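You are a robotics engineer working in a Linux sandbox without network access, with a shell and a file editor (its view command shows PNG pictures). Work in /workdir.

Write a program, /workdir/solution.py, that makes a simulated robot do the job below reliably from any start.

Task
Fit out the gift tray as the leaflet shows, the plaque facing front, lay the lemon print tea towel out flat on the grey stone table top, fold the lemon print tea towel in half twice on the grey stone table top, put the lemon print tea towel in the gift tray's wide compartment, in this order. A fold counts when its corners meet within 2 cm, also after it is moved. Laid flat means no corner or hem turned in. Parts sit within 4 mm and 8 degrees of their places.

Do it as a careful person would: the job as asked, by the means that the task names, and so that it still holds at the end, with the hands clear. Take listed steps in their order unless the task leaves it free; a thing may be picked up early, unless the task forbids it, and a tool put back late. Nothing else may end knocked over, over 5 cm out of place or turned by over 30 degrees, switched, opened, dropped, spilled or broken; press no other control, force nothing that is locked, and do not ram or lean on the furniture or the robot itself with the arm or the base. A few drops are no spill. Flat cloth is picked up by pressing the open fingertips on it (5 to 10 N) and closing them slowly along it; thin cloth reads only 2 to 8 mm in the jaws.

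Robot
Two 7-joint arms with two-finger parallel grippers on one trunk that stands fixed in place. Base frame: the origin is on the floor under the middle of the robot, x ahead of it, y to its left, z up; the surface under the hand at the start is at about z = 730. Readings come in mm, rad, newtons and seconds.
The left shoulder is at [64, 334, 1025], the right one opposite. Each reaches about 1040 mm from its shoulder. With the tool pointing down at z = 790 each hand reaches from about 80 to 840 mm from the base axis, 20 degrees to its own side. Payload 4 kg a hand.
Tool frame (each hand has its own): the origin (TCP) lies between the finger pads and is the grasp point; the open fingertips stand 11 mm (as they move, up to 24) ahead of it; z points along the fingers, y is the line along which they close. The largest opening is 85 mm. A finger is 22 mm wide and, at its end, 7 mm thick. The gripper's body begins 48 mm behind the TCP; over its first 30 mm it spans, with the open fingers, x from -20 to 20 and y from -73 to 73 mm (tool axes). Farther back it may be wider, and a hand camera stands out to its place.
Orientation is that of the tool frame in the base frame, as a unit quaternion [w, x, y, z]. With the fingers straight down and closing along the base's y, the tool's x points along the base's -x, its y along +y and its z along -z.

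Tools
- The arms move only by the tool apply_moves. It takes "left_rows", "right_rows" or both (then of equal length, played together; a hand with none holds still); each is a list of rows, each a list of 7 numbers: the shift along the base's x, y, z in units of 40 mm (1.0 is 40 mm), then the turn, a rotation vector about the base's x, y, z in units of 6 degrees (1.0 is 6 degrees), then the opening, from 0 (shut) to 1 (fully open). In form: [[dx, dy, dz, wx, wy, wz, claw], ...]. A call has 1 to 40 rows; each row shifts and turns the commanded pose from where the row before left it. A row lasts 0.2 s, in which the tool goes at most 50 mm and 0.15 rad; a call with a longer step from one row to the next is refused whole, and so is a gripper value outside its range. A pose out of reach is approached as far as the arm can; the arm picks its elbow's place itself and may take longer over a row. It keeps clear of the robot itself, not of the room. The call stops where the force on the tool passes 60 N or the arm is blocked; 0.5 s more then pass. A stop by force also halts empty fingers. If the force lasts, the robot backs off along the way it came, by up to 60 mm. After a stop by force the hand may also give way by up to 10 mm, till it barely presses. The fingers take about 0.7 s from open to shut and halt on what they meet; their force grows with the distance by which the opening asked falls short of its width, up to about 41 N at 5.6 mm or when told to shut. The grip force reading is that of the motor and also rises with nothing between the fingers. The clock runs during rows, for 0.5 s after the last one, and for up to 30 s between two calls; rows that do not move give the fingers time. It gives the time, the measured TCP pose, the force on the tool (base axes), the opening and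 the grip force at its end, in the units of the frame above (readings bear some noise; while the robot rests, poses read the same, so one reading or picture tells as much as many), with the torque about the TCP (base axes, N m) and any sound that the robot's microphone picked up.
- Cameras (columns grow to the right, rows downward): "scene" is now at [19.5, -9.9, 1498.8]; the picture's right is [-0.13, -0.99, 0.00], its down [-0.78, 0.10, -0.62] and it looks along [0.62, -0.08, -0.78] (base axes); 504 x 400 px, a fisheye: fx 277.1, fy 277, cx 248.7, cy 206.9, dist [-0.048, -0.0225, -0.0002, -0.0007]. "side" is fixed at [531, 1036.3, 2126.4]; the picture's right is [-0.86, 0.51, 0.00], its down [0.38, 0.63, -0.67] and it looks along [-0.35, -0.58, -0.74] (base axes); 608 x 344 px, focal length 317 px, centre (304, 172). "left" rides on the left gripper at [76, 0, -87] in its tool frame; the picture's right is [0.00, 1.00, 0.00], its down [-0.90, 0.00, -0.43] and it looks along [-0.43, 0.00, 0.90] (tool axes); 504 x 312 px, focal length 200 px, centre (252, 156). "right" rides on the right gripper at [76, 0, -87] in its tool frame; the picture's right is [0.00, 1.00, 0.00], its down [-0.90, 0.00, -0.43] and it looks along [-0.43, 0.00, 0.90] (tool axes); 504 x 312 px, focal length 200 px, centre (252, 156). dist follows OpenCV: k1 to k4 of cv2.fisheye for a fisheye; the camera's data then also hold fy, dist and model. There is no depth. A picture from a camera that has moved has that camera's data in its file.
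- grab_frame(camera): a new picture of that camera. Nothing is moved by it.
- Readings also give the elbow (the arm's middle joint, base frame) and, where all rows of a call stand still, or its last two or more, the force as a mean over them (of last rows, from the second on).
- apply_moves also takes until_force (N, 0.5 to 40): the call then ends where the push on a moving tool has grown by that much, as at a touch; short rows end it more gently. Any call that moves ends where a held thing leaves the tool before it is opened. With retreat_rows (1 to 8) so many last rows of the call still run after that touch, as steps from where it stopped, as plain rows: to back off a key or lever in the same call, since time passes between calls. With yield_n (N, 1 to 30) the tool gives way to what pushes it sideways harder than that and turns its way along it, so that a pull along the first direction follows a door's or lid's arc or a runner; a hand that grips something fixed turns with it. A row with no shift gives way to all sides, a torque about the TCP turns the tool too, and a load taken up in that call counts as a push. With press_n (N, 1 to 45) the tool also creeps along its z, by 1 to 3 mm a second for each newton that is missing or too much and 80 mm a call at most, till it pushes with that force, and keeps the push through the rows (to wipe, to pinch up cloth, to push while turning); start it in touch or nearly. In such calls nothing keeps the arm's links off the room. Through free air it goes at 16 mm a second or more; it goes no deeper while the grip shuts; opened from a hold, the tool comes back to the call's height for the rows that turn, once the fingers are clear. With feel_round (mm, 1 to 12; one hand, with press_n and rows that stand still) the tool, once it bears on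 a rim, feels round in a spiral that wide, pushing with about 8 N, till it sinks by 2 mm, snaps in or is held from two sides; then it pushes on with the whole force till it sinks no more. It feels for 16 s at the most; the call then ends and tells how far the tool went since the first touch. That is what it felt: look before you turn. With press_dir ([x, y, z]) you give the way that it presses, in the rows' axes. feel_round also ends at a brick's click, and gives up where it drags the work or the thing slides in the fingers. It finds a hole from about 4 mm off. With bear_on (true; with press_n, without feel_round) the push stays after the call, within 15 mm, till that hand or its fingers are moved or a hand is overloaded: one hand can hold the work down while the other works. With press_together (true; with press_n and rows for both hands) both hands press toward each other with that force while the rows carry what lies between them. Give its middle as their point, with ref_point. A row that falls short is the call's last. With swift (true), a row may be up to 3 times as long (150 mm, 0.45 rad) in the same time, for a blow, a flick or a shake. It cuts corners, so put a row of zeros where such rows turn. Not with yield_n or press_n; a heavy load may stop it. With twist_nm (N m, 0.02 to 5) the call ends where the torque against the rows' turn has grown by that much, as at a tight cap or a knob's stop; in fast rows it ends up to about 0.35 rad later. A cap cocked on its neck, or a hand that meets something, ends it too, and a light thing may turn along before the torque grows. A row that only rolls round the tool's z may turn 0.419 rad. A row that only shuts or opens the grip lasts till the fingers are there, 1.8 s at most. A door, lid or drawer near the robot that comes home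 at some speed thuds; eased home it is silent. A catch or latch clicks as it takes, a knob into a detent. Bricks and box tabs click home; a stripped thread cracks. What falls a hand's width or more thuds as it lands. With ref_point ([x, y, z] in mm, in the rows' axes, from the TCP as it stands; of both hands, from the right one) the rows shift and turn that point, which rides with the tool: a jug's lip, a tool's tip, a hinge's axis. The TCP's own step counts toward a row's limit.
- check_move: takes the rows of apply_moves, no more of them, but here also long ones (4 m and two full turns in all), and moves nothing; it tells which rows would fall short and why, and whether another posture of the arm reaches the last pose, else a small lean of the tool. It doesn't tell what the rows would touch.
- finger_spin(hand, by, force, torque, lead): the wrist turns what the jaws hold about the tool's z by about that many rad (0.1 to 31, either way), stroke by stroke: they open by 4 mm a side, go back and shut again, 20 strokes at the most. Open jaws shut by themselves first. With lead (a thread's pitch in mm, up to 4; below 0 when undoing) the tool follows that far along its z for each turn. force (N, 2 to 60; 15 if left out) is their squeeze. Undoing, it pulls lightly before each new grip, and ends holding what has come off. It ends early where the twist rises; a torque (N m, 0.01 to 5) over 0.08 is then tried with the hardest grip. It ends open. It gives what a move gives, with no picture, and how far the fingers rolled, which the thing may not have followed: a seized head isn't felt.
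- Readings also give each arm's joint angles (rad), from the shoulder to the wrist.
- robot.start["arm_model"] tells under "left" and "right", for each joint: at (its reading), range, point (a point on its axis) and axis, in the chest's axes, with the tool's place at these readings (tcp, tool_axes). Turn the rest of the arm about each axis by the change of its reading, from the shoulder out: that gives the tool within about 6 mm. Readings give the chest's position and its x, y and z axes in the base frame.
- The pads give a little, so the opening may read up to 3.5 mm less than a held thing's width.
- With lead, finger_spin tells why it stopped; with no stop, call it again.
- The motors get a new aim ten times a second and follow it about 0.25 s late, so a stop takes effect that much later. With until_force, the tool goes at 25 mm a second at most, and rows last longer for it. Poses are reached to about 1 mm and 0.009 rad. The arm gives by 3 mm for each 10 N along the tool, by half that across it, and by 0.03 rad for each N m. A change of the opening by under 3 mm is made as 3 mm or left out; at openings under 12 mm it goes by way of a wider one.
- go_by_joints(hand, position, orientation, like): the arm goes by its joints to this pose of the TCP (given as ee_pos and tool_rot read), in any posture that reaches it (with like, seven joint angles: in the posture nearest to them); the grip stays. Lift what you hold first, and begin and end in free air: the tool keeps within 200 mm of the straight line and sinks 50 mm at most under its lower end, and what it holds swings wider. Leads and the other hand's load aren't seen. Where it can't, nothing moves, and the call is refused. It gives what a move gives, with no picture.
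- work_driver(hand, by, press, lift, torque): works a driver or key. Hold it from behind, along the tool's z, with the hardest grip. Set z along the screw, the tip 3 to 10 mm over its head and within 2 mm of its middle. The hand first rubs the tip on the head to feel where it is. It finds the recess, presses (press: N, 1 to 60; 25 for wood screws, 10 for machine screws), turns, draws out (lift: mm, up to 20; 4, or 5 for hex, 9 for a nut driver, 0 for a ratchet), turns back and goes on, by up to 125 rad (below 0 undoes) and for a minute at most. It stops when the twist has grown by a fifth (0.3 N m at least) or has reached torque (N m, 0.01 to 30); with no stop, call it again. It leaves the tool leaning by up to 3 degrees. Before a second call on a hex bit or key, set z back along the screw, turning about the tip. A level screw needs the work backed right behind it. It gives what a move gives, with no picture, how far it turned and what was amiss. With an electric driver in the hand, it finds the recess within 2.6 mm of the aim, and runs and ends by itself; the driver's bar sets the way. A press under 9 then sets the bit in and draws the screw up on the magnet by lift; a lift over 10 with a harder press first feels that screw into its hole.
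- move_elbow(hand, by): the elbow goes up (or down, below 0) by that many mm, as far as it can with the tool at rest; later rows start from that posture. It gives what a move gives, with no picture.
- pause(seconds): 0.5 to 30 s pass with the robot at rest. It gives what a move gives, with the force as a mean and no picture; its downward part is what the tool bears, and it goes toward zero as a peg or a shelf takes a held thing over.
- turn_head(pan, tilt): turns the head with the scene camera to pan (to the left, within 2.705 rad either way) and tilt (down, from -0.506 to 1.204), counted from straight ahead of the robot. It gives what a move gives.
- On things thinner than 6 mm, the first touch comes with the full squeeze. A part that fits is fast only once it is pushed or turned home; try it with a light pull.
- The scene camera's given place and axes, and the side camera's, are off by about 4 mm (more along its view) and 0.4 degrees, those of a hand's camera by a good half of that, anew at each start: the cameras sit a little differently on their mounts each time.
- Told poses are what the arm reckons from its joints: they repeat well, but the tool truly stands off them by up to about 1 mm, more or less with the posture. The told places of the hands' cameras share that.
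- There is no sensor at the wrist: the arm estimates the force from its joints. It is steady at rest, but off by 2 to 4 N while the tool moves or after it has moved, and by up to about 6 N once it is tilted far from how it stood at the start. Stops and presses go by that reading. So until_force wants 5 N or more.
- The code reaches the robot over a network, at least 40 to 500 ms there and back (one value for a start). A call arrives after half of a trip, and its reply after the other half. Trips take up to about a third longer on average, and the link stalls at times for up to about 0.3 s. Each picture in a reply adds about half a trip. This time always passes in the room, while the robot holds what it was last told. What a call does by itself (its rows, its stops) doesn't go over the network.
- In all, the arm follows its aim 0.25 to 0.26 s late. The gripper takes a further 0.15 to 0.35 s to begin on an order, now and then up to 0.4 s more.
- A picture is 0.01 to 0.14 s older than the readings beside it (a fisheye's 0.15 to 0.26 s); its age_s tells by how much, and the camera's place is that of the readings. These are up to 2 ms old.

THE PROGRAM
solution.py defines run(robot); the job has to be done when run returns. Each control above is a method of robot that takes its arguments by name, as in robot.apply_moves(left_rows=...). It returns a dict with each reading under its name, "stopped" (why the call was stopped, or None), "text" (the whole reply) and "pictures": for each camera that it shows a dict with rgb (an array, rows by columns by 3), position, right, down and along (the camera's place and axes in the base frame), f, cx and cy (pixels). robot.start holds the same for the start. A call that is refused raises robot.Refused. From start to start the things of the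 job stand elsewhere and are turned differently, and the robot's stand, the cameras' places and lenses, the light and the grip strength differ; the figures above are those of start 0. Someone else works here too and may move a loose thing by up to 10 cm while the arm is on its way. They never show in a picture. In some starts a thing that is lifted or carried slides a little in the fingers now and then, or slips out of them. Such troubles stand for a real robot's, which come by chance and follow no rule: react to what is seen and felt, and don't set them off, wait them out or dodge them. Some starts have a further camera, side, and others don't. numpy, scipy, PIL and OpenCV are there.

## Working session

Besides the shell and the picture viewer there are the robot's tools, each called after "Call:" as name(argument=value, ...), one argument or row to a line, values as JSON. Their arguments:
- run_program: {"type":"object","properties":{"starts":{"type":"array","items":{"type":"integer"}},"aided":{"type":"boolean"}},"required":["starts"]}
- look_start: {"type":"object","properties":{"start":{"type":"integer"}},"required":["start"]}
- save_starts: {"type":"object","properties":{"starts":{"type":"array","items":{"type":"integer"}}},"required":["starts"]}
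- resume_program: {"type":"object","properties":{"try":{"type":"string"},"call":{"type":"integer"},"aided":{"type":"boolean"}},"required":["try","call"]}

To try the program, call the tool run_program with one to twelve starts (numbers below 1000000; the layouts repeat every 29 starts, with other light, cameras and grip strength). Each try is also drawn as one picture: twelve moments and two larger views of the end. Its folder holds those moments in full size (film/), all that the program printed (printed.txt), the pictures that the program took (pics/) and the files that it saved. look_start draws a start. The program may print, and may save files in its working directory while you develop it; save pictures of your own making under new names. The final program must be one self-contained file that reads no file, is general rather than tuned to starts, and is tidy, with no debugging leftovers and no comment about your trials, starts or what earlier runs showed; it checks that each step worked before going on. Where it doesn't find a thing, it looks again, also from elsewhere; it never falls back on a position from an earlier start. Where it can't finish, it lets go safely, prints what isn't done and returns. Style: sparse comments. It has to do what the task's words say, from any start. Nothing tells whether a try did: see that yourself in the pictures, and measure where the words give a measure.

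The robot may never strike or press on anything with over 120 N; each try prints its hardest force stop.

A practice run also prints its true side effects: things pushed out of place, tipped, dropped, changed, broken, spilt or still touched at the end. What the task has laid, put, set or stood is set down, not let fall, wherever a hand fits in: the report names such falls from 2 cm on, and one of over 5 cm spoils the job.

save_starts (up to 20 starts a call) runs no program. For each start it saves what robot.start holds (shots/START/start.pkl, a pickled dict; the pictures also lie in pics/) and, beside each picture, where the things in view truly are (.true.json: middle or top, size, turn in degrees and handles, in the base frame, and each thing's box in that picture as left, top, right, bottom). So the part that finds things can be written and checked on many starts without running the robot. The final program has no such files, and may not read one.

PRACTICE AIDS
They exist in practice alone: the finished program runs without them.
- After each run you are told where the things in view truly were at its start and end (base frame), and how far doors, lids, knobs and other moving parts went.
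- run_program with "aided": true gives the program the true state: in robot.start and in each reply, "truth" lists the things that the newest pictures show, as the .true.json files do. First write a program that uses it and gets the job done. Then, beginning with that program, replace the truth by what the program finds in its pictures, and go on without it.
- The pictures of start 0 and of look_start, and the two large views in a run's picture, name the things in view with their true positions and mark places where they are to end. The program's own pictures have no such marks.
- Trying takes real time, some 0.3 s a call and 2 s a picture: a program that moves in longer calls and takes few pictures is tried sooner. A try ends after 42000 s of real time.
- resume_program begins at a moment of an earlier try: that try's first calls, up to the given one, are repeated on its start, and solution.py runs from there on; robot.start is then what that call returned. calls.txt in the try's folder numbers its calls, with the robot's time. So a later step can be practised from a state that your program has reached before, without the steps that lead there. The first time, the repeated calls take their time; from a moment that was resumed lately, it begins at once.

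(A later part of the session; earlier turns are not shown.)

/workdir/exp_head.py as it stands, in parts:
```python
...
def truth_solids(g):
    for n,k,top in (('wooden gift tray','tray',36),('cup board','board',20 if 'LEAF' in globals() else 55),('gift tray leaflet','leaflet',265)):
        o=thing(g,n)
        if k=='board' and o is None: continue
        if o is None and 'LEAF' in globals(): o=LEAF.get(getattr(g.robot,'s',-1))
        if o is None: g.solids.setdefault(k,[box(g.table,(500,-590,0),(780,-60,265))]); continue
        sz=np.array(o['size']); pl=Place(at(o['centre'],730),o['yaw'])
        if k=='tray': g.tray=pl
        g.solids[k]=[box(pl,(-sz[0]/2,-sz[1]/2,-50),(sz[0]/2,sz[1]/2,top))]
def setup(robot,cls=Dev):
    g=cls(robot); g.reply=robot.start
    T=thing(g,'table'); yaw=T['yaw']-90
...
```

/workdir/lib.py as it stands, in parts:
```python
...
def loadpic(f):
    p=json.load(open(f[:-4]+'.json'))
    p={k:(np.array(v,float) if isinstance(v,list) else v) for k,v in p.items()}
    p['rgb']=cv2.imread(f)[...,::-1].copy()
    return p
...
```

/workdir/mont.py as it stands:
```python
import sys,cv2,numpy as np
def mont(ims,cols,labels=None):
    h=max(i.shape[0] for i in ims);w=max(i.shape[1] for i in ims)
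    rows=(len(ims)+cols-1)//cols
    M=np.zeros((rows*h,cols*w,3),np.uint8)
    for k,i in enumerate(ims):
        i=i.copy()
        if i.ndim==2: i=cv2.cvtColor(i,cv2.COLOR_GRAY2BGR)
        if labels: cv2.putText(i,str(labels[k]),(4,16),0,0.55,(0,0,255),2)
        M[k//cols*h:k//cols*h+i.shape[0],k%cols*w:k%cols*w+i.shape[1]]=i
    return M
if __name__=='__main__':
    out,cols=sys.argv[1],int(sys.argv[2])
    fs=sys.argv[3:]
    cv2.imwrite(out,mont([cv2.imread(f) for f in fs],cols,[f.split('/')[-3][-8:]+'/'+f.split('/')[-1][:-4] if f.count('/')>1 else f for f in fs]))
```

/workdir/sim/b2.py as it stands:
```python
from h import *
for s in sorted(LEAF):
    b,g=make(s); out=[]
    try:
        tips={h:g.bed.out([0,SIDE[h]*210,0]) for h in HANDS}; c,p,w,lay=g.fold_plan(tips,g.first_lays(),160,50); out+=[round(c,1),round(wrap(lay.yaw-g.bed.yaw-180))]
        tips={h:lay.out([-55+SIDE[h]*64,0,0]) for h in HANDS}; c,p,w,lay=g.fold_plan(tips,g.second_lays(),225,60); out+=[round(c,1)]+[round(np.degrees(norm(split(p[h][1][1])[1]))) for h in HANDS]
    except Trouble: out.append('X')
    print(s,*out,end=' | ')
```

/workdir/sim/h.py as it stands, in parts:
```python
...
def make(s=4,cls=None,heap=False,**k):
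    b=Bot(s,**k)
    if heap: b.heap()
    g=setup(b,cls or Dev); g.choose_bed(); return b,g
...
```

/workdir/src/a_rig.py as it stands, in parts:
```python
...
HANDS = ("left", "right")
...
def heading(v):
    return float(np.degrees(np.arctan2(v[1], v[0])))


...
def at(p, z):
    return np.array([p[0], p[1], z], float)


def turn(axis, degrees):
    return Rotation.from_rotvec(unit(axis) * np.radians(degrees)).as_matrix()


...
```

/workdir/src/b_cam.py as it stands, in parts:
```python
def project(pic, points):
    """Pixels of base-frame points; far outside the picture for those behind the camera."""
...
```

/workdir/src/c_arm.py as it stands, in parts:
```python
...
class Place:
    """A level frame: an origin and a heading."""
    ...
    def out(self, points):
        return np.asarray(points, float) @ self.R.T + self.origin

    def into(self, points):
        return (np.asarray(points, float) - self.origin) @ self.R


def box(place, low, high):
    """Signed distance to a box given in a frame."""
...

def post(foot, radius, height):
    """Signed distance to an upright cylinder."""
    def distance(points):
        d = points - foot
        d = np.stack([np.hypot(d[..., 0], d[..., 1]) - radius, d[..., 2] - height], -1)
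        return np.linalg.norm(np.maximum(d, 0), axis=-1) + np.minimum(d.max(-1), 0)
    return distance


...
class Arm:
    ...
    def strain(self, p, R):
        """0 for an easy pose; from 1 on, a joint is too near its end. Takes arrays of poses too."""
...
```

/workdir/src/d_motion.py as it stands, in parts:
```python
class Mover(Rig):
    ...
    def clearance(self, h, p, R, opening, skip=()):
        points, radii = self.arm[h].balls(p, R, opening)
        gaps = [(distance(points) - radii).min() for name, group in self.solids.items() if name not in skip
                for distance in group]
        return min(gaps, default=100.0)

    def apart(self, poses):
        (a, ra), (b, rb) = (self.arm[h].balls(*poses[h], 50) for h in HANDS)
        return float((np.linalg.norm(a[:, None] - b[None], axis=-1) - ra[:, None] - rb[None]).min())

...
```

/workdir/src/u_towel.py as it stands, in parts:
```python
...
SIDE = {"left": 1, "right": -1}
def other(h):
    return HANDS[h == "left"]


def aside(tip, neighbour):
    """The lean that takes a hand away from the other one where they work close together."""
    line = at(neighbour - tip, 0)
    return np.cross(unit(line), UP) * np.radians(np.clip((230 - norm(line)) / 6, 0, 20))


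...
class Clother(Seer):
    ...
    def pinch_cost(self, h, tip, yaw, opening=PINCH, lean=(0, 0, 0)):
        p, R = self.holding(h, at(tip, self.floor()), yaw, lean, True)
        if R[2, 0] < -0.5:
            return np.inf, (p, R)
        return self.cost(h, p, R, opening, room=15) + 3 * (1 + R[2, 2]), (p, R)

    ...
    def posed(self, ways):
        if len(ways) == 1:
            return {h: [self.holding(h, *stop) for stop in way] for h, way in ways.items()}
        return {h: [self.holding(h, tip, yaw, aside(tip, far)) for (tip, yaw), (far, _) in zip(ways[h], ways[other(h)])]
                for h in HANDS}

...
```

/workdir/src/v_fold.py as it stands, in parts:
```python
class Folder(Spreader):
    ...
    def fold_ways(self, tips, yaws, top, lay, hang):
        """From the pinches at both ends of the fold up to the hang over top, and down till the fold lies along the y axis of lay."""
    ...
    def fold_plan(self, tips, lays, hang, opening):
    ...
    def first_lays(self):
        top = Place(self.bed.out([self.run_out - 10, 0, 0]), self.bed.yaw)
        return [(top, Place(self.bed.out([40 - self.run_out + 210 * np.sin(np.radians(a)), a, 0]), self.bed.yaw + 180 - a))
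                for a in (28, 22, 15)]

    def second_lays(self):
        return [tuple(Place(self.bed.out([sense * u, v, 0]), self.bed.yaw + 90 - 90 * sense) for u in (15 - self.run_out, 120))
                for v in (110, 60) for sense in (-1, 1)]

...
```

```bash
cd /workdir && cat sim/h.py sim/e4.py sim/e3.py sim/vi.py lib.py lg.py cm.py; sed -n 1,220p sim/own.py
```

```text
import own,glob,os,sys,time,pickle
from own import Bot,np,cv2,lib
from mont import mont
D='/tmp/own%d'%os.getpid(); os.makedirs(D,exist_ok=True); os.chdir(D)
exec(''.join(open(f).read() for f in sorted(glob.glob('/workdir/src/[a-y]_*.py')))+open('/workdir/exp_head.py').read().replace("if name=='grab_frame': pickle.dump","if 0: pickle.dump"))
LEAF=pickle.load(open('/workdir/leaflets.pkl','rb'))
def make(s=4,cls=None,heap=False,**k):
    b=Bot(s,**k)
    if heap: b.heap()
    g=setup(b,cls or Dev); g.choose_bed(); return b,g
def strip(b,at,frm,n=10,f=600,size=(220,280),t0=0,t1=1e9):
    F=[x for x in b.film if t0<=x[0]<=t1]; return [cv2.putText(b.render(b.eye(at,frm,f,size),F[i][1],F[i][2],True)[...,::-1].copy(),'%.1f'%F[i][0],(2,12),0,.4,(0,0,255)) for i in np.linspace(0,len(F)-1,n).round().astype(int)]
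def save(ims,cols,name='a',labs=None): cv2.imwrite('/workdir/v/%s.png'%name,mont(ims,cols,labs or ['']*len(ims)))
def pool(f,jobs):
    import multiprocessing as mp
    with mp.get_context('fork').Pool(2) as p: return p.map(f,jobs,1)
def phys(seed):
    r=np.random.default_rng(seed+1000); nx,ny=((19,13),(17,13),(15,11),(17,13))[seed%4]
    return dict(nx=nx,ny=ny,young=float(np.exp(r.uniform(np.log(2e5),np.log(3e6)))),mu_t=r.uniform(.35,.8),mu_c=r.uniform(.35,.9),visc=r.uniform(1.2,4),seed=seed)
def tuck(b,p,n,under=True):
    """folds what lies beyond the line through p (table frame) with outward normal n"""
    X=b.table.into(b.X()); n=unit(np.array([*n,0.])); d=(X-[*p,0])@n; out=d>0
    X[out]-=2*d[out,None]*n
    X[:,2]=np.where(out==under,1.2,np.where(d>-d.max()-30,4.,1.2)); b.set(b.table.out(X))
    for k in range(30): b.tick()
def table_of(res,names):
    for n in names:
        r=[x for x in res if x[0]==n]; print(n,'ok %d/%d'%(sum(x[2]==0 for x in r),len(r)),[x[2] for x in r],np.round([x[3] for x in r],2).tolist())
from h import *
L=sorted(LEAF)
def gap(b):
    c=b.X()[b.ci]; return np.linalg.norm(c[:,None]-c,axis=-1)
def near_view(b): 
    c=b.table.into(b.X().mean(0)); return b.render(b.eye(c,c+[-250,0,700],480,(170,230)),None,None,True)[...,::-1].copy()
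def job(seed):
    b,g=make(L[seed],**phys(seed)); q=b.table.into(g.bed.origin); b.flat(q[0],q[1]); t=time.time(); ims=[]; r=[]
    try:
        g.first_fold(g.survey()); ims.append(b.top(size=(170,230))); r+=[gap(b)[0,2],gap(b)[1,3]]; b.rec=[0,.1]
        lay=g.second_fold(g.survey()); r.append(gap(b).max()); t1=b.t
        ims+=strip(b,(200,50,100),(-300,-250,350),3,400,(170,230),t0=t1-6.8,t1=t1-4)+[near_view(b)]
        g.put_in_tray(g.survey(lay.out([-90,0,0]),300),lay); r.append(gap(b).max()); t1=b.t; c=b.table.into(g.tray.origin)
        ims+=strip(b,c+[0,0,80],c+[-400,100,400],2,400,(170,230),t0=t1-7,t1=t1-5.5)+[near_view(b)]
    except Trouble as e: print(e)
    print(seed,np.round(r),round(time.time()-t),flush=True)
    return ims+[0*ims[0]]*(8-len(ims))
save(sum(pool(job,eval(sys.argv[1])),[]),8)
from h import *
import h as H_,traceback
def crop(im): return cv2.resize(im[::-1,::-1][90:,90:-90],None,fx=.5,fy=.5,interpolation=cv2.INTER_AREA)
def job(a):
    s,seed=a; H_.OUT=open('/tmp/o%d.txt'%seed,'w'); ims={}; LOG.clear()
    class X(Dev):
        def save(s): ims[s.n]=crop(s.im)
    b,g=make(s,X,heap=True,**phys(seed)); t=time.time(); ok=True
    try: g.spread(int(os.environ.get('N',5)))
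    except Trouble as e: ok=False
    print(s,seed,ok,'flip',b.flipped(),'views',g.n,'t',round(b.t),'cpu',round(time.time()-t),[l.strip()[:70] for l in open('/tmp/o%d.txt'%seed) if 'put_down' in l],flush=True)
    pickle.dump(list(ims.values()),open('/tmp/i%d.pkl'%seed,'wb'))
L=sorted(LEAF); seeds=eval(sys.argv[1])
pool(job,[(L[k%len(L)],k) for k in seeds])
import sys,pickle,cv2
sys.path.insert(0,'/workdir')
from mont import mont
n=int(sys.argv[2]); ims=[];labs=[]
for k in eval(sys.argv[1]):
    try: a=pickle.load(open('/tmp/i%d.pkl'%k,'rb'))
    except Exception: continue
    a=a[int(sys.argv[3]) if len(sys.argv)>3 else 0:]
    ims+=a[:n]+[0*a[0]]*(n-len(a)); labs+=[str(k)]+['']*(n-1)
cv2.imwrite('/workdir/v/a.png',mont(ims,n,labs))
import glob,json,pickle,os,sys
exec(''.join(open(f).read() for f in sorted(glob.glob('/workdir/src/[a-y]_*.py'))))
from mont import mont
from truth import truth,start
def loadpic(f):
    p=json.load(open(f[:-4]+'.json'))
    p={k:(np.array(v,float) if isinstance(v,list) else v) for k,v in p.items()}
    p['rgb']=cv2.imread(f)[...,::-1].copy()
    return p
def lastrun(k=-1): return sorted(glob.glob('/workdir/runs/*'),key=lambda f:int(os.path.basename(f).split('_')[0]))[k]
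def ortho(pic,c,half,res,z):
    a=np.arange(-half,half,res)
    X,Y=np.meshgrid(c[0]-a,c[1]-a,indexing='ij')
    uv=project(pic,np.stack([X,Y,X*0+z],-1)).astype(np.float32)
    return cv2.remap(pic['rgb'],uv[...,0],uv[...,1],cv2.INTER_CUBIC)[...,::-1].copy()
import sys,glob,re
for d in sorted(glob.glob('runs/'+sys.argv[1]+'*'),key=lambda d:int(d.split('start')[1])):
    if len(sys.argv)>2 and d.split('start')[1] not in sys.argv[2:]: continue
    t=open(d+'/out.txt').read()
    t=re.sub(r' t=\d+ r=\d+ \[\[.*?\]\] ([\d.]+) \S+ \S+',r' open=\1',t)
    t=re.sub(r'\n   ',' | ',t).replace('pinch ','').replace('right','R').replace('left','L').replace('lean 0 ','').replace(', ',',')
    t=re.sub(r' z 73[012] c=\d+| c=\d+(?= \|)','',t)
    print('==',d[5:]); print(t[:2500])
import sys,glob,cv2,numpy as np
from mont import mont
run,scale,cols=sys.argv[1],float(sys.argv[2]),int(sys.argv[3]); ims=[];lab=[]
for s in sys.argv[4:]:
    s,_,sel=s.partition(':')
    fs=sorted(glob.glob(f'runs/{run}_start{s}/cloth_*.png'))
    if sel: fs=[f for f in fs if int(f[-6:-4]) in eval('['+sel+']')]
    for k in range(len(fs) if sel else -(-len(fs)//cols)*cols):
        im=cv2.imread(fs[k])[40:,90:-90] if k<len(fs) else np.zeros((400,407,3),np.uint8)
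        ims.append(cv2.resize(im,None,fx=scale,fy=scale,interpolation=cv2.INTER_AREA)); lab.append(f'{s}/{fs[k][-6:-4]}' if k<len(fs) else '')
cv2.imwrite('v/b.png',mont(ims,cols,lab))
"""my own rough towel model behind the robot's API (development only)"""
import sys,os,time,pickle,numpy as np,cv2,mujoco
sys.path.insert(0,'/workdir')
from scipy.spatial.transform import Rotation
import lib,warnings
warnings.simplefilter('ignore',UserWarning)
from truth import truth,start
class Refused(Exception): pass
H=lib.HANDS
def hand_xml(h,mu):
    f=''.join(f'''<body name="{h}f{k}" gravcomp="1"><joint name="{h}j{k}" type="slide" axis="0 {s} 0" range="0 .045" damping="60" armature="0.3" solreflimit="0.005 1"/>
      <geom type="box" size=".011 .0035 .02" pos="0 {s*.0035} -.02" mass=".03" friction="{mu}" priority="2" solref="0.004 1" solimp="0.95 0.98 0.001" contype="2" conaffinity="0"/></body>''' for k,s in enumerate((1,-1)))
    return f'''<body name="{h}m" mocap="true"/><body name="{h}" gravcomp="1"><freejoint name="{h}"/><inertial pos="0 0 0" mass="1" diaginertia=".02 .02 .02"/>{f}</body>'''
def patches(nx,ny,mu):
    out=''; xs=np.linspace(0,nx-1,7).round().astype(int); ys=np.linspace(0,ny-1,3).round().astype(int)
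    for x0,x1 in zip(xs,xs[1:]):
        for y0,y1 in zip(ys,ys[1:]):
            vs=[i*ny+j for i in range(x0,x1+1) for j in range(y0,y1+1)]; w=y1-y0+1; el=[]
            for i in range(x1-x0):
                for j in range(w-1): a=i*w+j; el+=[a,a+w,a+w+1,a,a+w+1,a+1]
            out+=f'<flex name="p{x0}_{y0}" dim="2" radius="0.001" body="{" ".join("t_%d"%v for v in vs)}" vertex="{"0 0 0 "*len(vs)}" element="{" ".join(map(str,el))}"><contact selfcollide="auto" internal="false" solref="0.005 1" friction="{mu}" contype="8" conaffinity="8"/></flex>'
    return '<deformable>'+out+'</deformable>'
def model(nx,ny,young,mu_t,mu_c,mu_f,visc,extra,dt=0.002,mass=.04):
    return f'''<mujoco><option timestep="{dt}" solver="CG" iterations="40" tolerance="1e-7" integrator="implicitfast" jacobian="sparse"/>
<size memory="80M"/>
<worldbody>{extra}{hand_xml("left",mu_f)}{hand_xml("right",mu_f)}
<flexcomp name="t" type="grid" dim="2" count="{nx} {ny} 1" spacing="{.45/(nx-1)} {.32/(ny-1)} .01" mass="{mass}" radius="0.001">
<edge equality="true" solref="0.005 1"/><contact selfcollide="none" internal="false" contype="0" conaffinity="0"/>
<elasticity young="{young}" poisson="0" thickness="0.001" elastic2d="bend" damping="0"/></flexcomp></worldbody>{patches(nx,ny,mu_c)}
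<equality>{"".join(f'<joint joint1="{h}j0" joint2="{h}j1" solref="0.005 1"/>' for h in H)}{"".join(f'<connect name="{h}{k}_{j}" body1="{h}f{k}" body2="t_{j}" anchor="0 0 0" active="false" solref="0.005 1"/>' for h in H for k in (0,1) for j in range(8))}</equality>
<actuator>{"".join(f'<position joint="{h}j{k}" kp="6000" forcerange="-14 14"/>' for h in H for k in (0,1))}</actuator></mujoco>'''
def texture():
    im=np.zeros((320,450,3),np.uint8); im[:]=(240,235,185); y,x=np.mgrid[:320,:450]; d=np.minimum(np.minimum(x,449-x),np.minimum(y,319-y))
    im[abs(d-13)<3]=(60,70,150)
    for i in range(5):
        for j in range(4):
            c=(65+75*i+25*(j%2),55+70*j); cv2.ellipse(im,c,(13,17),20,0,360,(230,205,40),-1)
            for o in ((-16,-18),(20,-8),(8,-26)): cv2.ellipse(im,(c[0]+o[0],c[1]+o[1]),(5,9),40,0,360,(70,125,55),-1)
    return im
TEX=texture()
class Bot:
    Refused=Refused
    def __init__(b,s,nx=19,ny=14,young=2e4,mu_t=.5,mu_c=.5,mu_f=1.3,visc=2.5,seed=0):
        b.s=s; b.start=dict(start(s)); b.tr=truth(s); b.now={k:v for k,v in b.start.items() if k!='pictures'}; b.t=0; b.rng=np.random.default_rng(seed)
        T=b.tr['grey stone table top']; y=T['yaw']-90; b.table=lib.Place(lib.at(T['top'],730)-390*lib.direction(y),y)
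        b.arm={h:lib.Arm(h,b.start) for h in H}; b.nx,b.ny=nx,ny; b.boxes=[]
        def bx(pl,lo,hi,col):
            c=pl.out(np.add(lo,hi)/2)/1000; z=np.subtract(hi,lo)/2000; b.boxes.append((pl,lo,hi,col))
            return f'<geom type="box" pos="{c[0]} {c[1]} {c[2]}" size="{z[0]} {z[1]} {z[2]}" euler="0 0 {pl.yaw}" friction="{mu_t}" priority="1" solref="0.005 1" contype="0" conaffinity="3"/>'
        ex=bx(b.table,(0,-590,-40),(780,590,0),(160,160,160))
        o=b.tr['wooden gift tray']; pl=lib.Place(lib.at(o['centre'],730),o['yaw']); w=(205,150,85)
        ex+='<body>'+bx(pl,(-150,-138,0),(150,138,6),w)+bx(pl,(-150,-138,0),(-140,138,36),w)+bx(pl,(50,-138,0),(150,138,40),w)+bx(pl,(-150,-138,0),(150,-128,36),w)+bx(pl,(-150,128,0),(150,138,36),w)+'</body>'
        o=b.tr['cup board']; pl=lib.Place(lib.at(o['centre'],730),o['yaw']); ex+='<body>'+bx(pl,(-85,-140,0),(85,140,8),w)+'</body>'
        sp=mujoco.MjSpec.from_string(model(nx,ny,young,mu_t,mu_c,.3,visc,ex))
        for k in range(nx*ny): sp.body('t_%d'%k).add_geom(type=mujoco.mjtGeom.mjGEOM_SPHERE,size=[.001,0,0],contype=1,conaffinity=0,mass=0)
        b.m=m=sp.compile(); b.att={(h,k):[] for h in H for k in (0,1)}; b.d=mujoco.MjData(m)
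        b.vb=m.flex_vertbodyid[-nx*ny:].copy(); b.q0=m.jnt_qposadr[m.body_jntadr[b.vb[0]]]; b.v0=m.jnt_dofadr[m.body_jntadr[b.vb[0]]]; b.rest=m.body_pos[b.vb].copy()
        b.visc=visc; m.dof_damping[b.v0:]=m.body_mass[b.vb[0]]*visc
        b.tri=m.flex_elem.reshape(-1,3)[-2*(nx-1)*(ny-1):].copy(); b.uv=(b.rest[:,:2]*1000+[225,160])*[449/450,319/320]
        b.ci=[0,(nx-1)*ny,ny-1,nx*ny-1]
        b.id={h:dict(body=m.body(h).id,q=m.jnt_qposadr[m.joint(h).id],v=m.jnt_dofadr[m.joint(h).id],j=[m.jnt_qposadr[m.joint(h+'j%d'%k).id] for k in (0,1)],a=2*i) for i,h in enumerate(H)}
        b.cmd={}; b.flt={}; b.F={h:np.zeros(3) for h in H}; b.film=[]; b.rec=None; b.cpu=0
        for h in H:
            w,x,y,z=b.now[h+'_tool_rot']; b.cmd[h]=[np.array(b.now[h+'_ee_pos'],float),Rotation.from_quat([x,y,z,w]).as_matrix(),85.]
        b.flat(); b.teleport(); b.start['truth']=b.things()
    def flat(b,u=220,v=0,yaw=0):
        r=b.rest*1000; b.set(b.table.out(r[:,[1,0,2]]*[-1,1,1]@lib.turn(lib.UP,yaw).T+[u,v,1.2]))
    def set(b,X):
        b.d.qpos[b.q0:]=(X/1000-b.rest).ravel(); b.d.qvel[:]=0; b.d.qacc_warmstart[:]=0
    def X(b): return (b.d.qpos[b.q0:].reshape(-1,3)+b.rest)*1000
    def teleport(b):
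        for h in H:
            p,R,o=b.cmd[h]; i=b.id[h]; x,y,z,w=Rotation.from_matrix(R).as_quat()
            b.d.qpos[i['q']:i['q']+7]=[*((p+lib.tip_ahead(o)*R[:,2])/1000),w,x,y,z]; b.d.qvel[i['v']:i['v']+8]=0; b.d.qpos[i['j']]=o/2000; b.flt[h]=[p.copy(),R.copy(),o]; b.F[h]=np.zeros(3)
    def width(b,h): return float(b.d.qpos[b.id[h]['j']].sum()*1000)
    def pose(b,h):
        q=b.d.qpos[b.id[h]['q']:][:7]; R=Rotation.from_quat([*q[4:7],q[3]]).as_matrix(); return q[:3]*1000-lib.tip_ahead(min(max(b.width(h),0),85))*R[:,2],R
    def tick(b,n=5):
        dt=n*b.m.opt.timestep; k=dt/.12; d=b.d; t=time.time()
        for h in H:
            c,f,i=b.cmd[h],b.flt[h],b.id[h]; f[0]=f[0]+k*(c[0]-f[0]); f[1]=Rotation.from_rotvec(k*lib.rotvec(c[1]@f[1].T)).as_matrix()@f[1]
            f[2]+=np.clip(k*(c[2]-f[2]),-125*dt,125*dt); d.ctrl[i['a']:i['a']+2]=(f[2]-(5 if c[2]<.5 and f[2]<5 else 0))/2000
            p,R=b.pose(h); F=4.0*(f[0]-p); w=lib.rotvec(f[1]@R.T); b.F[h]=-F
            b.m.dof_damping[i['v']:i['v']+3]=140; b.m.dof_damping[i['v']+3:i['v']+6]=2
            d.xfrc_applied[i['body']]=[*F,*(50*w)]
        for h in H: b.stick(h)
        A,B=(b.att[h,0]+b.att[h,1] for h in H)
        if A and B:
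            X=b.X(); over=(np.linalg.norm(X[A][:,None]-X[B],axis=-1)-1000*np.linalg.norm(b.rest[A][:,None]-b.rest[B],axis=-1)).max()-3; e=lib.unit(X[A].mean(0)-X[B].mean(0))
            if over>0:
                for h,s in zip(H,(-1,1)): d.xfrc_applied[b.id[h]['body'],:3]+=s*e*over*1.2
            if over>25: d.eq_active[m.equality('left0_0').id:][:16]=0; b.att['left',0]=[]; b.att['left',1]=[]
        mujoco.mj_step(b.m,d,n); b.t+=dt; b.cpu+=time.time()-t
        if b.rec and b.t>=b.rec[0]: b.rec[0]=b.t+b.rec[1]; b.film.append((b.t,b.X(),{h:(*b.pose(h),b.width(h)) for h in H}))
    def stick(b,h):
        m,d=b.m,b.d; p,R=b.pose(h); w=b.width(h); tip=p+lib.tip_ahead(min(max(w,0),85))*R[:,2]; pressed=b.F[h][2]>1.5 and tip[2]<742
        both=b.att[h,0] and b.att[h,1]
        for k,s in enumerate((1,-1)):
            e0=m.equality(f'{h}{k}_0').id; f=tip+s*w/2*R[:,1]
            if pressed and not b.att[h,k]:
                X=b.X(); q=(X-f)@R; far=np.hypot(np.maximum(abs(q[:,0])-8,0),q[:,1]-3.5*s)+10*(X[:,2]>tip[2]+30)*9
                T=X[b.tri][:,:,:2]-(f+3.5*s*R[:,1])[:2]; c=T[:,:,0]*np.roll(T,1,1)[:,:,1]-T[:,:,1]*np.roll(T,1,1)[:,:,0]; under=b.tri[(c>0).all(1)|(c<0).all(1)]
                vs=sorted({v for t in under for v in t if far[v]<60 and (far[v]<10 or far[v]==far[t].min())},key=lambda v:-X[v,2])[:8]
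                for j,v in enumerate(vs):
                    m.eq_obj2id[e0+j]=b.vb[v]; m.eq_data[e0+j,:6]=[*((lib.at(X[v],min(X[v,2],tip[2]+1.5+1.2*(len(vs)-1-j)))-f)@R/1000),0,0,0]; d.eq_active[e0+j]=1
                b.att[h,k]=vs; b.took[h]=w
            elif b.att[h,k] and not pressed and (w>9 or not both or b.took[h]<25):
                d.eq_active[e0:e0+8]=0; b.att[h,k]=[]
        if both and pressed and b.cmd[h][2]<w-3:
            q=(b.X()-tip)@R; mid=(abs(q[:,1])<w/2)&(abs(q[:,0])<40); d.qvel[b.v0:].reshape(-1,3)[mid,2]+=.12
    took={}
    def calm(b): return np.percentile(np.abs(b.d.qvel[b.v0:]),97)<.012
    def idle(b,goals):
        X=b.X()
        for h in H:
            a=b.cmd[h]; e=goals.get(h,a); pts=np.linspace(a[0]+23*a[1][:,2],e[0]+23*e[1][:,2],5)
            if h in goals and (np.linalg.norm(X[:,None]-pts,axis=-1).min()<50 and pts[:,2].min()<X[:,2].max()+14 or pts[:,2].min()<745 or np.linalg.norm(X-pts[0],axis=1).min()<22): return False
        return b.calm() or b.t-b.busy>2.5
    busy=0; edge=None
    def things(b):
        X=b.X(); t=dict(b.tr['lemon print tea towel'],own_corners=X[b.ci].round().tolist(),lies_open=round(b.area(),2)); return [t]+[v for k,v in b.tr.items() if 'tea towel' not in k]
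    def area(b):
        im=np.zeros((800,800),np.uint8); P=b.table.into(b.X())[:,:2]+[150,400]
        for t in b.tri: cv2.fillConvexPoly(im,np.round(P[t]*16).astype(np.int32),1,shift=4)
        return im.sum()/451/321
    def flipped(b):
        X=b.X()[b.tri]; n=lib.unit(np.cross(X[:,1]-X[:,0],X[:,2]-X[:,0]))[:,2]; n=n*np.sign(np.median(n)); return int((n<-.2).sum())
    def reply(b,**k):
        for h in H:
            p,R=b.pose(h); x,y,z,w=Rotation.from_matrix(R).as_quat()
            b.now.update({h+'_ee_pos':p.round(1).tolist(),h+'_tool_rot':[w,x,y,z],h+'_gripper_width':round(max(b.width(h),2.9*bool(b.att[h,0] and b.att[h,1])),1),h+'_elbow':b.arm[h].elbow(p-310*R[:,2]).tolist(),h+'_contact_force':b.F[h].round(1).tolist()})
        b.now['time']=b.t; b.now['truth']=b.things(); return dict(b.now,**{'text':'','stopped':None,'pictures':{},**k})
    def apply_moves(b,until_force=None,press_n=None,press_dir=None,swift=False,**a):
        rows={h:np.array(a[h+'_rows']) for h in H if a.get(h+'_rows')}; n=len(next(iter(rows.values()))); assert n<=40; stop=None; F0={h:b.F[h].copy() for h in H}
        def press():
            for h in rows if press_n else ():
                e=np.array(press_dir if press_dir is not None else b.cmd[h][1][:,2],float); miss=press_n+b.F[h]@e
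                b.cmd[h][0]=b.cmd[h][0]+e*(min(miss,0) if b.cmd[h][2]<b.width(h)-6 else miss)*2*.01
        for k in range(n):
            goals={}; T=.2
            for h in rows:
                r=rows[h][k]; assert np.linalg.norm(r[:3])*40<=(150.01 if swift else 50.01) and np.linalg.norm(r[3:6])*6<=(25.8 if swift else 8.6),r
                goals[h]=[b.cmd[h][0]+r[:3]*40,Rotation.from_rotvec(np.radians(r[3:6]*6)).as_matrix()@b.cmd[h][1],r[6]*85]
                if until_force: T=max(T,np.linalg.norm(r[:3])*40/25)
                if not np.abs(r[:6]).any(): T=max(T,abs(r[6]*85-b.cmd[h][2])/120+.15*(r[6]*85!=b.cmd[h][2]))
            if b.idle(goals):
                hold={h:(b.d.qpos[b.id[h]['q']:][:9].copy(),list(b.flt[h])) for h in H if h not in goals}
                b.cmd.update(goals); b.teleport(); b.t+=T
                for h,(q,f) in hold.items(): b.d.qpos[b.id[h]['q']:][:9]=q; b.flt[h]=f
                continue
            N=int(round(T/.01))
            for j in range(N):
                for h in rows:
                    r=rows[h][k]; b.cmd[h]=[b.cmd[h][0]+r[:3]*40/N,Rotation.from_rotvec(np.radians(r[3:6]*6)/N).as_matrix()@b.cmd[h][1],r[6]*85]
                press(); b.tick()
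                if until_force and any(-(b.F[h]-F0[h])@lib.unit(rows[h][k][:3])>until_force+3 for h in rows): stop='touch'; break
            if any(np.linalg.norm(b.X()-b.pose(h)[0],axis=1).min()<60 for h in rows): b.busy=b.t
            if stop:
                for h in rows: b.cmd[h][0]=b.pose(h)[0]+(b.cmd[h][0]-b.pose(h)[0])*.3
                break
        b.wait(.6,press)
        return b.reply(stopped=stop)
    def wait(b,T,each=None):
        t=b.t+T
        while b.t<t:
            if not each and b.calm() or b.calm() and all(lib.norm(b.flt[h][0]-b.cmd[h][0])<.3 and abs(b.flt[h][2]-b.cmd[h][2])<.3 for h in H): b.t=t; break
            for j in range(5):
                if each: each()
                b.tick()
    def move_elbow(b,**a): return b.reply()
    def turn_head(b,**a): return b.reply()
    def pause(b,seconds): b.wait(seconds); return b.reply()
    def render(b,pic,X=None,hands=None,mark=False):
        X=b.X() if X is None else X; hh,ww=pic['rgb'].shape[:2]; im=np.zeros((hh,ww,3),np.float32); im[:]=(170,115,90); zb=np.full((hh,ww),1e9,np.float32)
        def tri(P,col=None,uv=None):
            z=(P-pic['position'])@pic['along']
            if z.min()<10: return
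            q=lib.project(pic,P); x0,y0=np.maximum(np.floor(q.min(0)).astype(int),0); x1,y1=np.minimum(np.ceil(q.max(0)).astype(int)+1,[ww,hh])
            if x1<=x0 or y1<=y0: return
            M=np.vstack([q.T,np.ones(3)])
            if abs(np.linalg.det(M))<1e-6: return
            y,x=np.mgrid[y0:y1,x0:x1]; w=np.stack([x,y,0*x+1],-1)@np.linalg.inv(M).T; ok=w.min(-1)>-1e-6; w=w/z; dep=1/np.maximum(w.sum(-1),1e-9); ok&=dep<zb[y0:y1,x0:x1]
            if not ok.any(): return
            zb[y0:y1,x0:x1][ok]=dep[ok]; n=lib.unit(np.cross(P[1]-P[0],P[2]-P[0])); shade=.6+.4*abs(n[2]*.95+n[0]*.2+n[1]*.2)/.95
            if uv is not None:
                t=np.clip(np.round((w[ok]*dep[ok][:,None])@uv).astype(int),0,[449,319]); col=TEX[t[:,1],t[:,0]]
                if mark and n@(pic['position']-P[0])<0: col=col*[1,.6,.6]
            im[y0:y1,x0:x1][ok]=np.array(col)*shade
        def cube(C,col):
            for f in ((0,1,3,2),(4,5,7,6),(0,1,5,4),(2,3,7,6),(0,2,6,4),(1,3,7,5)): tri(C[[f[0],f[1],f[2]]],col); tri(C[[f[0],f[2],f[3]]],col)
        g=lib.on_level(pic,lib.pixels(pic),730); q=b.table.into(g); on=(q[...,0]>0)&(q[...,0]<780)&(abs(q[...,1])<590); im[on]=160; zb[on]=((g-pic['position'])@pic['along'])[on]
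        corners=lambda lo,hi:np.array([[x,y,z] for x in (lo[0],hi[0]) for y in (lo[1],hi[1]) for z in (lo[2],hi[2])],float)
        for pl,lo,hi,col in b.boxes[1:]: cube(pl.out(corners(lo,hi)),col)
        for t in b.tri: tri(X[t]+[0,0,.5],uv=b.uv[t])
        for h,(p,R,o) in (hands or {}).items():
            for s in (1,-1): cube(corners((-11,s*o/2,lib.tip_ahead(min(max(o,0),85))-40),(11,s*(o/2+7),lib.tip_ahead(min(max(o,0),85))))@R.T+p,(50,50,50))
        return np.clip(im,0,255).astype(np.uint8)
    def eye(b,at,frm,f=500,size=(300,400)):
        at,frm=b.table.out(at),b.table.out(frm); al=lib.unit(at-frm); r=lib.unit(np.cross(al,lib.UP+.01*b.table.R[:,0]))
        return dict(rgb=np.zeros((*size,3),np.uint8),position=frm,along=al,right=r,down=np.cross(al,r),f=f,cx=size[1]/2,cy=size[0]/2)
    def top(b,X=None,hands=None,size=(240,300)): return b.render(b.eye((230,0,0),(230,0,2000),size[1]*3.1,size),X,hands,True)[...,::-1].copy()
    def grab_frame(b,camera):
        pic=dict(b.start['pictures'][camera])
        if camera in H:
            b.wait(.3); p,R=b.pose(camera); pic.update(position=p+R@lib.CAMERA_AT,right=R[:,1],down=R@lib.unit([-.9,0,-.43]),along=R@lib.unit([-.43,0,.9]))
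            pic['rgb']=cv2.GaussianBlur(b.render(pic),(0,0),.6)
        return b.reply(pictures={camera:pic})
    def heap(b):
        r=b.rest*1000; g=b.rng; ph=g.uniform(0,6.3,4); r=r@lib.turn(lib.UP,g.uniform(0,360)).T
        X=np.c_[r[:,0],r[:,1],r[:,2]]@lib.turn([0,1,0],g.uniform(70,88)).T@lib.turn(lib.UP,g.uniform(0,360)).T; X[:,2]-=X[:,2].min()-5
        b.set(b.table.out(X+[200,0,0])); 
        for h in H: b.cmd[h][0][2]=1400
        b.teleport()
        for k in range(150):
            X=b.table.into(b.X()); c=X[:,:2]-[200,0]; f=-c/150*3.5*(k<100)+g.normal(0,6,c.shape)*(k<50)
            b.d.xfrc_applied[b.vb,:3]=np.c_[f,0*f[:,0]]@b.table.R.T*b.m.body_mass[b.vb[0]]; b.tick()
        b.d.xfrc_applied[:]=0; b.t=0
        for h in H: b.cmd[h][0][2]=1050
        b.teleport(); b.start.update({k:v for k,v in b.reply().items() if k!='pictures'})
```

View /workdir/start0/pics/000_scene.png

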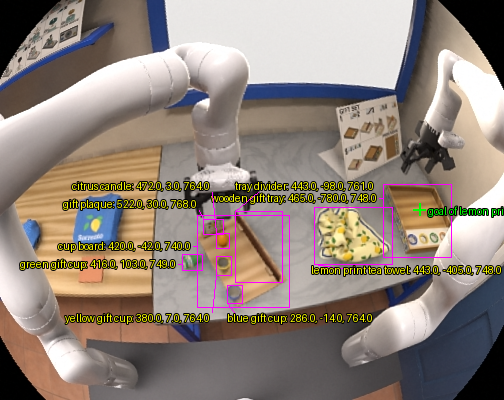

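View /workdir/start0/pics/000_side.png

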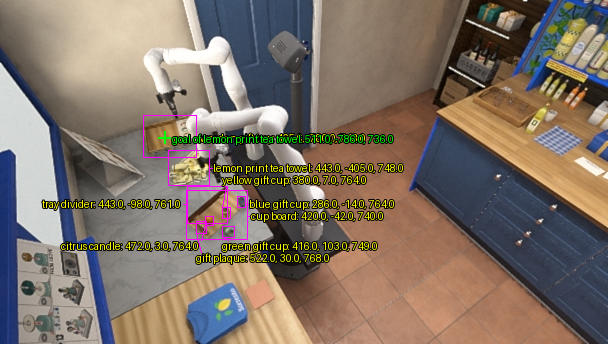

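```bash
cd /workdir/sim && cat > b4.py <<'E'
from h import *
def why(g,ways):
    poses=g.posed(ways); out=[]
    for h in ways:
        st=[g.arm[h].strain(p,R) for p,R in poses[h]]; k=int(np.argmax(st)); o='%s s%.2f@%d'%(h[0],st[k],k)
        for n in g.solids:
            c=[g.clearance(h,p,R,10,[m for m in g.solids if m!=n]) for p,R in poses[h]]; k=int(np.argmin(c))
            if c[k]<10: o+=' %s %.0f@%d'%(n,c[k],k)
        out.append(o)
    return out,round(min(g.apart(dict(zip(ways, pair))) for pair in zip(*poses.values())))
if __name__=='__main__':
  for s in (0,1,3,4,6,8,26):
    b,g=make(s); print(s,g.table.into(g.bed.origin).round(),round(g.bed.yaw-g.table.yaw),g.run_out)
    tips={h:g.bed.out([0,SIDE[h]*210,0]) for h in HANDS}; ridge=heading(tips['left']-tips['right'])
    for pair in ((180,0),(0,180)):
        yaws=dict(zip(HANDS,ridge+np.array(pair)))
        top,lay=g.first_lays()[0]
        print('  ',pair,why(g,g.fold_ways(tips,yaws,top,lay,135)))
E
OMP_NUM_THREADS=1 python b4.py 2>&1 | tail -30; python -c "
import pickle
L=pickle.load(open('/workdir/leaflets.pkl','rb'))
print(L[0])"
```

```text
0 [220. -32.   0.] 0 220.0
   (180, 0) (['l s0.50@7', 'r s0.47@7 leaflet -8@16'], 220)
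   (0, 180) (['l s0.50@7', 'r s0.47@7 leaflet -8@16'], 257)
1 [225. -24.   0.] 0 225.0
   (180, 0) (['l s0.16@8', 'r s0.41@21 leaflet -37@16'], 197)
   (0, 180) (['l s0.16@8', 'r s0.72@21 leaflet -37@16'], 262)
3 [225.  -0.   0.] 0 215.0
   (180, 0) (['l s0.46@7', 'r s0.48@21 leaflet -37@16'], 191)
   (0, 180) (['l s0.46@7', 'r s0.41@20 leaflet -37@16'], 309)
4 [205.   8.   0.] 0 195.0
   (180, 0) (['l s0.44@2', 'r s0.00@0 leaflet -11@16'], 220)
   (0, 180) (['l s0.51@0', 'r s0.00@0 leaflet -11@16'], 231)
6 [233.  16.   0.] 0 222.5
   (180, 0) (['l s0.24@8', 'r s0.46@21 leaflet -12@16'], 200)
   (0, 180) (['l s0.24@8', 'r s0.74@21 leaflet -12@16'], 272)
8 [233.   0.   0.] 0 222.5
   (180, 0) (['l s0.48@8', 'r s0.39@21 leaflet -9@16'], 216)
   (0, 180) (['l s0.48@8', 'r s0.39@21 leaflet -9@16'], 306)
26 [232.  16.   0.] 0 222.5
   (180, 0) (['l s0.49@4', 'r s0.33@21 leaflet -1@8'], 220)
   (0, 180) (['l s0.49@4', 'r s0.33@21 leaflet -1@8'], 240)
{'name': 'gift tray leaflet', 'centre': [859.0, -662.0, 863.0], 'size': [420.0, 193.0, 265.0], 'yaw': -69.0, 'tilt': 0, 'foot_top_z': [730.0, 995.0]}
```

```bash
cd /workdir && cat truth.py mont.py; ls shots/0 shots/0/pics; cat > t3.py <<'E'
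from lib import *
L=pickle.load(open('leaflets.pkl','rb')); ims=[]
for s in (0,1,3,4,6,8,12,15):
  for cam in ('scene','side'):
    f=f'shots/{s}/pics/000_{cam}.png'
    if not os.path.exists(f): continue
    pic=loadpic(f); o=L[s]; pl=Place(at(o['centre'],730),o['yaw'])
    C=pl.out([[x,y,z] for x in (-210,210) for y in (-96,96) for z in (0,265)]); uv=project(pic,C); c=uv.mean(0); r=np.ptp(uv,axis=0).max()*.6; k=150/r
    M=np.array([[k,0,150-k*c[0]],[0,k,150-k*c[1]]]); im=cv2.warpAffine(pic['rgb'][...,::-1].copy(),M,(300,300),flags=cv2.INTER_CUBIC)
    for i,p in enumerate(uv): cv2.circle(im,tuple((M@[*p,1]).astype(int)),2,(0,0,255) if i&2 else (0,255,0),-1)
    ims.append(im)
cv2.imwrite('v/a.png',mont(ims[:12],4,['']*12))
E
python t3.py
```

```text
import json,glob,pickle,os
def truth(s):
    th={}
    for f in glob.glob(f'/workdir/shots/{s}/pics/*.true.json'):
        for t in json.load(open(f))['things']: th[t['name']]=t
    return th
def start(s): return pickle.load(open(f'/workdir/shots/{s}/start.pkl','rb'))
import sys,cv2,numpy as np
def mont(ims,cols,labels=None):
    h=max(i.shape[0] for i in ims);w=max(i.shape[1] for i in ims)
    rows=(len(ims)+cols-1)//cols
    M=np.zeros((rows*h,cols*w,3),np.uint8)
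    for k,i in enumerate(ims):
        i=i.copy()
        if i.ndim==2: i=cv2.cvtColor(i,cv2.COLOR_GRAY2BGR)
        if labels: cv2.putText(i,str(labels[k]),(4,16),0,0.55,(0,0,255),2)
        M[k//cols*h:k//cols*h+i.shape[0],k%cols*w:k%cols*w+i.shape[1]]=i
    return M
if __name__=='__main__':
    out,cols=sys.argv[1],int(sys.argv[2])
    fs=sys.argv[3:]
    cv2.imwrite(out,mont([cv2.imread(f) for f in fs],cols,[f.split('/')[-3][-8:]+'/'+f.split('/')[-1][:-4] if f.count('/')>1 else f for f in fs]))
shots/0:
pics
start.pkl

shots/0/pics:
000_left.json
000_left.png
000_left.true.json
000_right.json
000_right.png
000_right.true.json
000_scene.json
000_scene.png
000_scene.true.json
000_side.json
000_side.png
000_side.true.json
```

View /workdir/v/a.png

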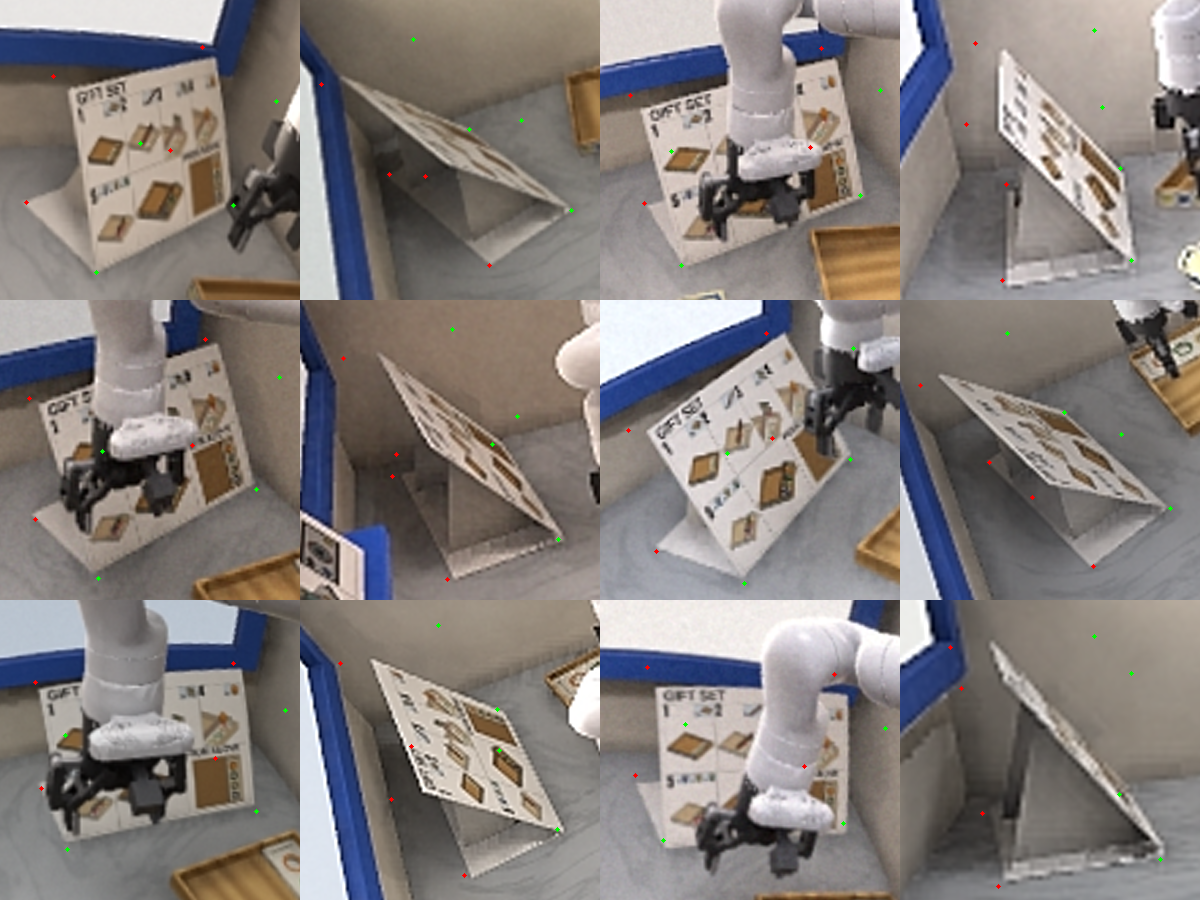

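```bash
cd /workdir && python - <<'E'
import re
s=open('src/c_arm.py').read()
s=s.replace('''def post(''','''def easel(place, low, high, lean):
    """A box whose face toward -y leans back."""
    block, normal = box(place, low, high), turn([1, 0, 0], -lean) @ [0, -1, 0]
    return lambda points: np.maximum(block(points), (place.into(points) - [0, low[1], 0]) @ normal)


def post(''')
open('src/c_arm.py','w').write(s)
s=open('exp_head.py').read()
s=s.replace('''(sz[0]/2,sz[1]/2,top))]
def setup''','''(sz[0]/2,sz[1]/2,top))]
        if k=='leaflet': g.solids[k]=[easel(pl,(-210,-96,-50),(210,96,265),26)]
def setup''')
open('exp_head.py','w').write(s)
E
cd sim; OMP_NUM_THREADS=1 python b2.py 2>&1 | tail -30
```

```text
0 0.3 -28 X | 1 1.6 -28 0.5 17 17 | 3 0.2 -28 0.3 17 17 | 4 0.2 -28 X | 6 0.2 -28 0.5 17 17 | 7 0.2 -28 0.9 17 17 | 8 0.2 -28 0.5 17 17 | 10 0.2 -28 0.5 17 17 | 11 0.4 -28 X | 12 0.6 -28 1.1 17 17 | 13 0.1 -28 0.6 17 17 | 14 0.2 -28 0.8 17 17 | 15 4.7 -22 X | 16 0.2 -28 0.8 17 17 | 17 0.2 -28 0.7 17 17 | 18 0.2 -28 0.4 17 17 | 19 0.3 -28 X | 21 0.2 -28 0.5 17 17 | 22 0.3 -28 X | 24 0.2 -28 X | 26 0.3 -28 X | 27 0.2 -28 0.5 17 17 | 
```

```bash
cd /workdir/sim && cat > b5.py <<'E'
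from b4 import *
for s in (0,4,11,15,19,22,24,26,1):
    b,g=make(s); print(s,g.table.into(g.bed.origin).round(),round(g.bed.yaw-g.table.yaw),g.run_out,g.bed.origin.round())
    tips={h:g.bed.out([0,SIDE[h]*210,0]) for h in HANDS}; c,p,w,lay=g.fold_plan(tips,g.first_lays(),160,50)
    tips={h:lay.out([-55+SIDE[h]*64,0,0]) for h in HANDS}; ridge=heading(tips['left']-tips['right'])
    for pair in ((180,0),(0,180)):
        yaws=dict(zip(HANDS,ridge+np.array(pair)))
        pc={h:g.pinch_cost(h,tips[h],yaws[h],60,aside(tips[h],tips[other(h)])) for h in HANDS}
        print('  ',pair,[(round(c,1),round(float(g.arm[h].strain(*p)),2)) for h,(c,p) in pc.items()],[why(g,g.fold_ways(tips,yaws,top,l,195)) for top,l in g.second_lays()[:2]])
E
OMP_NUM_THREADS=1 python b5.py 2>&1 | tail -30
```

```text
0 [225. -32.   0.] 0 225.0 [ 471. -397.  730.]
   (180, 0) [(np.float64(0.2), 0.18), (np.float64(0.2), 0.39)] [(['l s0.50@4', 'r s0.50@2'], -29), (['l s0.32@0', 'r s0.63@1'], -29)]
   (0, 180) [(np.float64(0.2), 0.18), (np.float64(0.1), 0.0)] [(['l s0.48@4', 'r s0.10@8'], -3), (['l s0.49@4', 'r s0.00@0'], -3)]
4 [205.   8.   0.] 0 195.0 [ 435. -399.  730.]
   (180, 0) [(np.float64(0.3), 0.36), (np.float64(0.1), 0.21)] [(['l s0.50@3', 'r s0.67@21'], -36), (['l s0.48@0', 'r s0.74@1'], -36)]
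   (0, 180) [(np.float64(0.3), 0.36), (np.float64(0.1), 0.0)] [(['l s0.50@4', 'r s0.44@21'], -17), (['l s0.49@2', 'r s0.00@0'], -17)]
11 [233.  24.   0.] 0 222.5 [ 427. -460.  730.]
   (180, 0) [(np.float64(0.4), 0.44), (np.float64(0.1), 0.0)] [(['l s0.49@7', 'r s0.70@0'], -25), (['l s0.38@21', 'r s0.76@1'], -26)]
   (0, 180) [(np.float64(0.4), 0.44), (np.float64(0.1), 0.0)] [(['l s0.50@4', 'r s0.36@21'], -6), (['l s0.50@8', 'r s0.00@0'], -6)]
15 [228. -16.   0.] 0 227.5 [ 442. -356.  730.]
   (180, 0) [(np.float64(0.1), 0.0), (np.float64(0.1), 0.27)] [(['l s0.48@8', 'r s0.80@0'], -27), (['l s0.00@0', 'r s0.80@0'], -27)]
   (0, 180) [(np.float64(0.1), 0.0), (np.float64(0.1), 0.0)] [(['l s0.48@8', 'r s0.36@21'], -7), (['l s0.49@6', 'r s0.50@8'], -7)]
19 [232.  24.   0.] 0 222.5 [ 482. -353.  730.]
   (180, 0) [(np.float64(0.1), 0.0), (np.float64(0.2), 0.36)] [(['l s0.42@5', 'r s0.48@2'], -34), (['l s0.32@0', 'r s0.58@1'], -34)]
   (0, 180) [(np.float64(0.1), 0.0), (np.float64(0.1), 0.0)] [(['l s0.50@2', 'r s0.20@8'], -5), (['l s0.49@8', 'r s0.00@0'], -5)]
22 [233.   8.   0.] 0 222.5 [ 437. -403.  730.]
   (180, 0) [(np.float64(0.1), 0.0), (np.float64(0.3), 0.47)] [(['l s0.47@0', 'r s0.65@0'], -29), (['l s0.47@0', 'r s0.74@1'], -26)]
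   (0, 180) [(np.float64(0.1), 0.0), (np.float64(0.1), 0.0)] [(['l s0.47@0', 'r s0.49@21'], -3), (['l s0.49@2', 'r s0.33@8'], -3)]
24 [233.  -0.   0.] 0 222.5 [ 462. -389.  730.]
   (180, 0) [(np.float64(0.2), 0.14), (np.float64(0.3), 0.5)] [(['l s0.50@6', 'r s0.59@0'], -33), (['l s0.28@0', 'r s0.70@1'], -33)]
   (0, 180) [(np.float64(0.2), 0.14), (np.float64(0.1), 0.0)] [(['l s0.50@6', 'r s0.09@21'], -12), (['l s0.50@7', 'r s0.00@0'], -12)]
26 [232.  16.   0.] 0 222.5 [ 423. -425.  730.]
   (180, 0) [(np.float64(0.2), 0.27), (np.float64(0.1), 0.11)] [(['l s0.44@8', 'r s0.83@0'], -32), (['l s0.39@0', 'r s0.88@1'], -32)]
   (0, 180) [(np.float64(0.2), 0.27), (np.float64(0.1), 0.0)] [(['l s0.48@4', 'r s0.49@21'], -16), (['l s0.49@7', 'r s0.23@8'], -16)]
1 [225. -24.   0.] 0 225.0 [ 473. -101.  730.]
   (180, 0) [(np.float64(0.1), 0.0), (np.float64(0.3), 0.39)] [(['l s0.08@21', 'r s0.38@8'], 7), (['l s0.00@0', 'r s0.19@0'], 7)]
   (0, 180) [(np.float64(0.1), 0.0), (np.float64(0.1), 0.0)] [(['l s0.50@3', 'r s0.38@8'], 109), (['l s0.95@3', 'r s0.00@0'], 109)]
```

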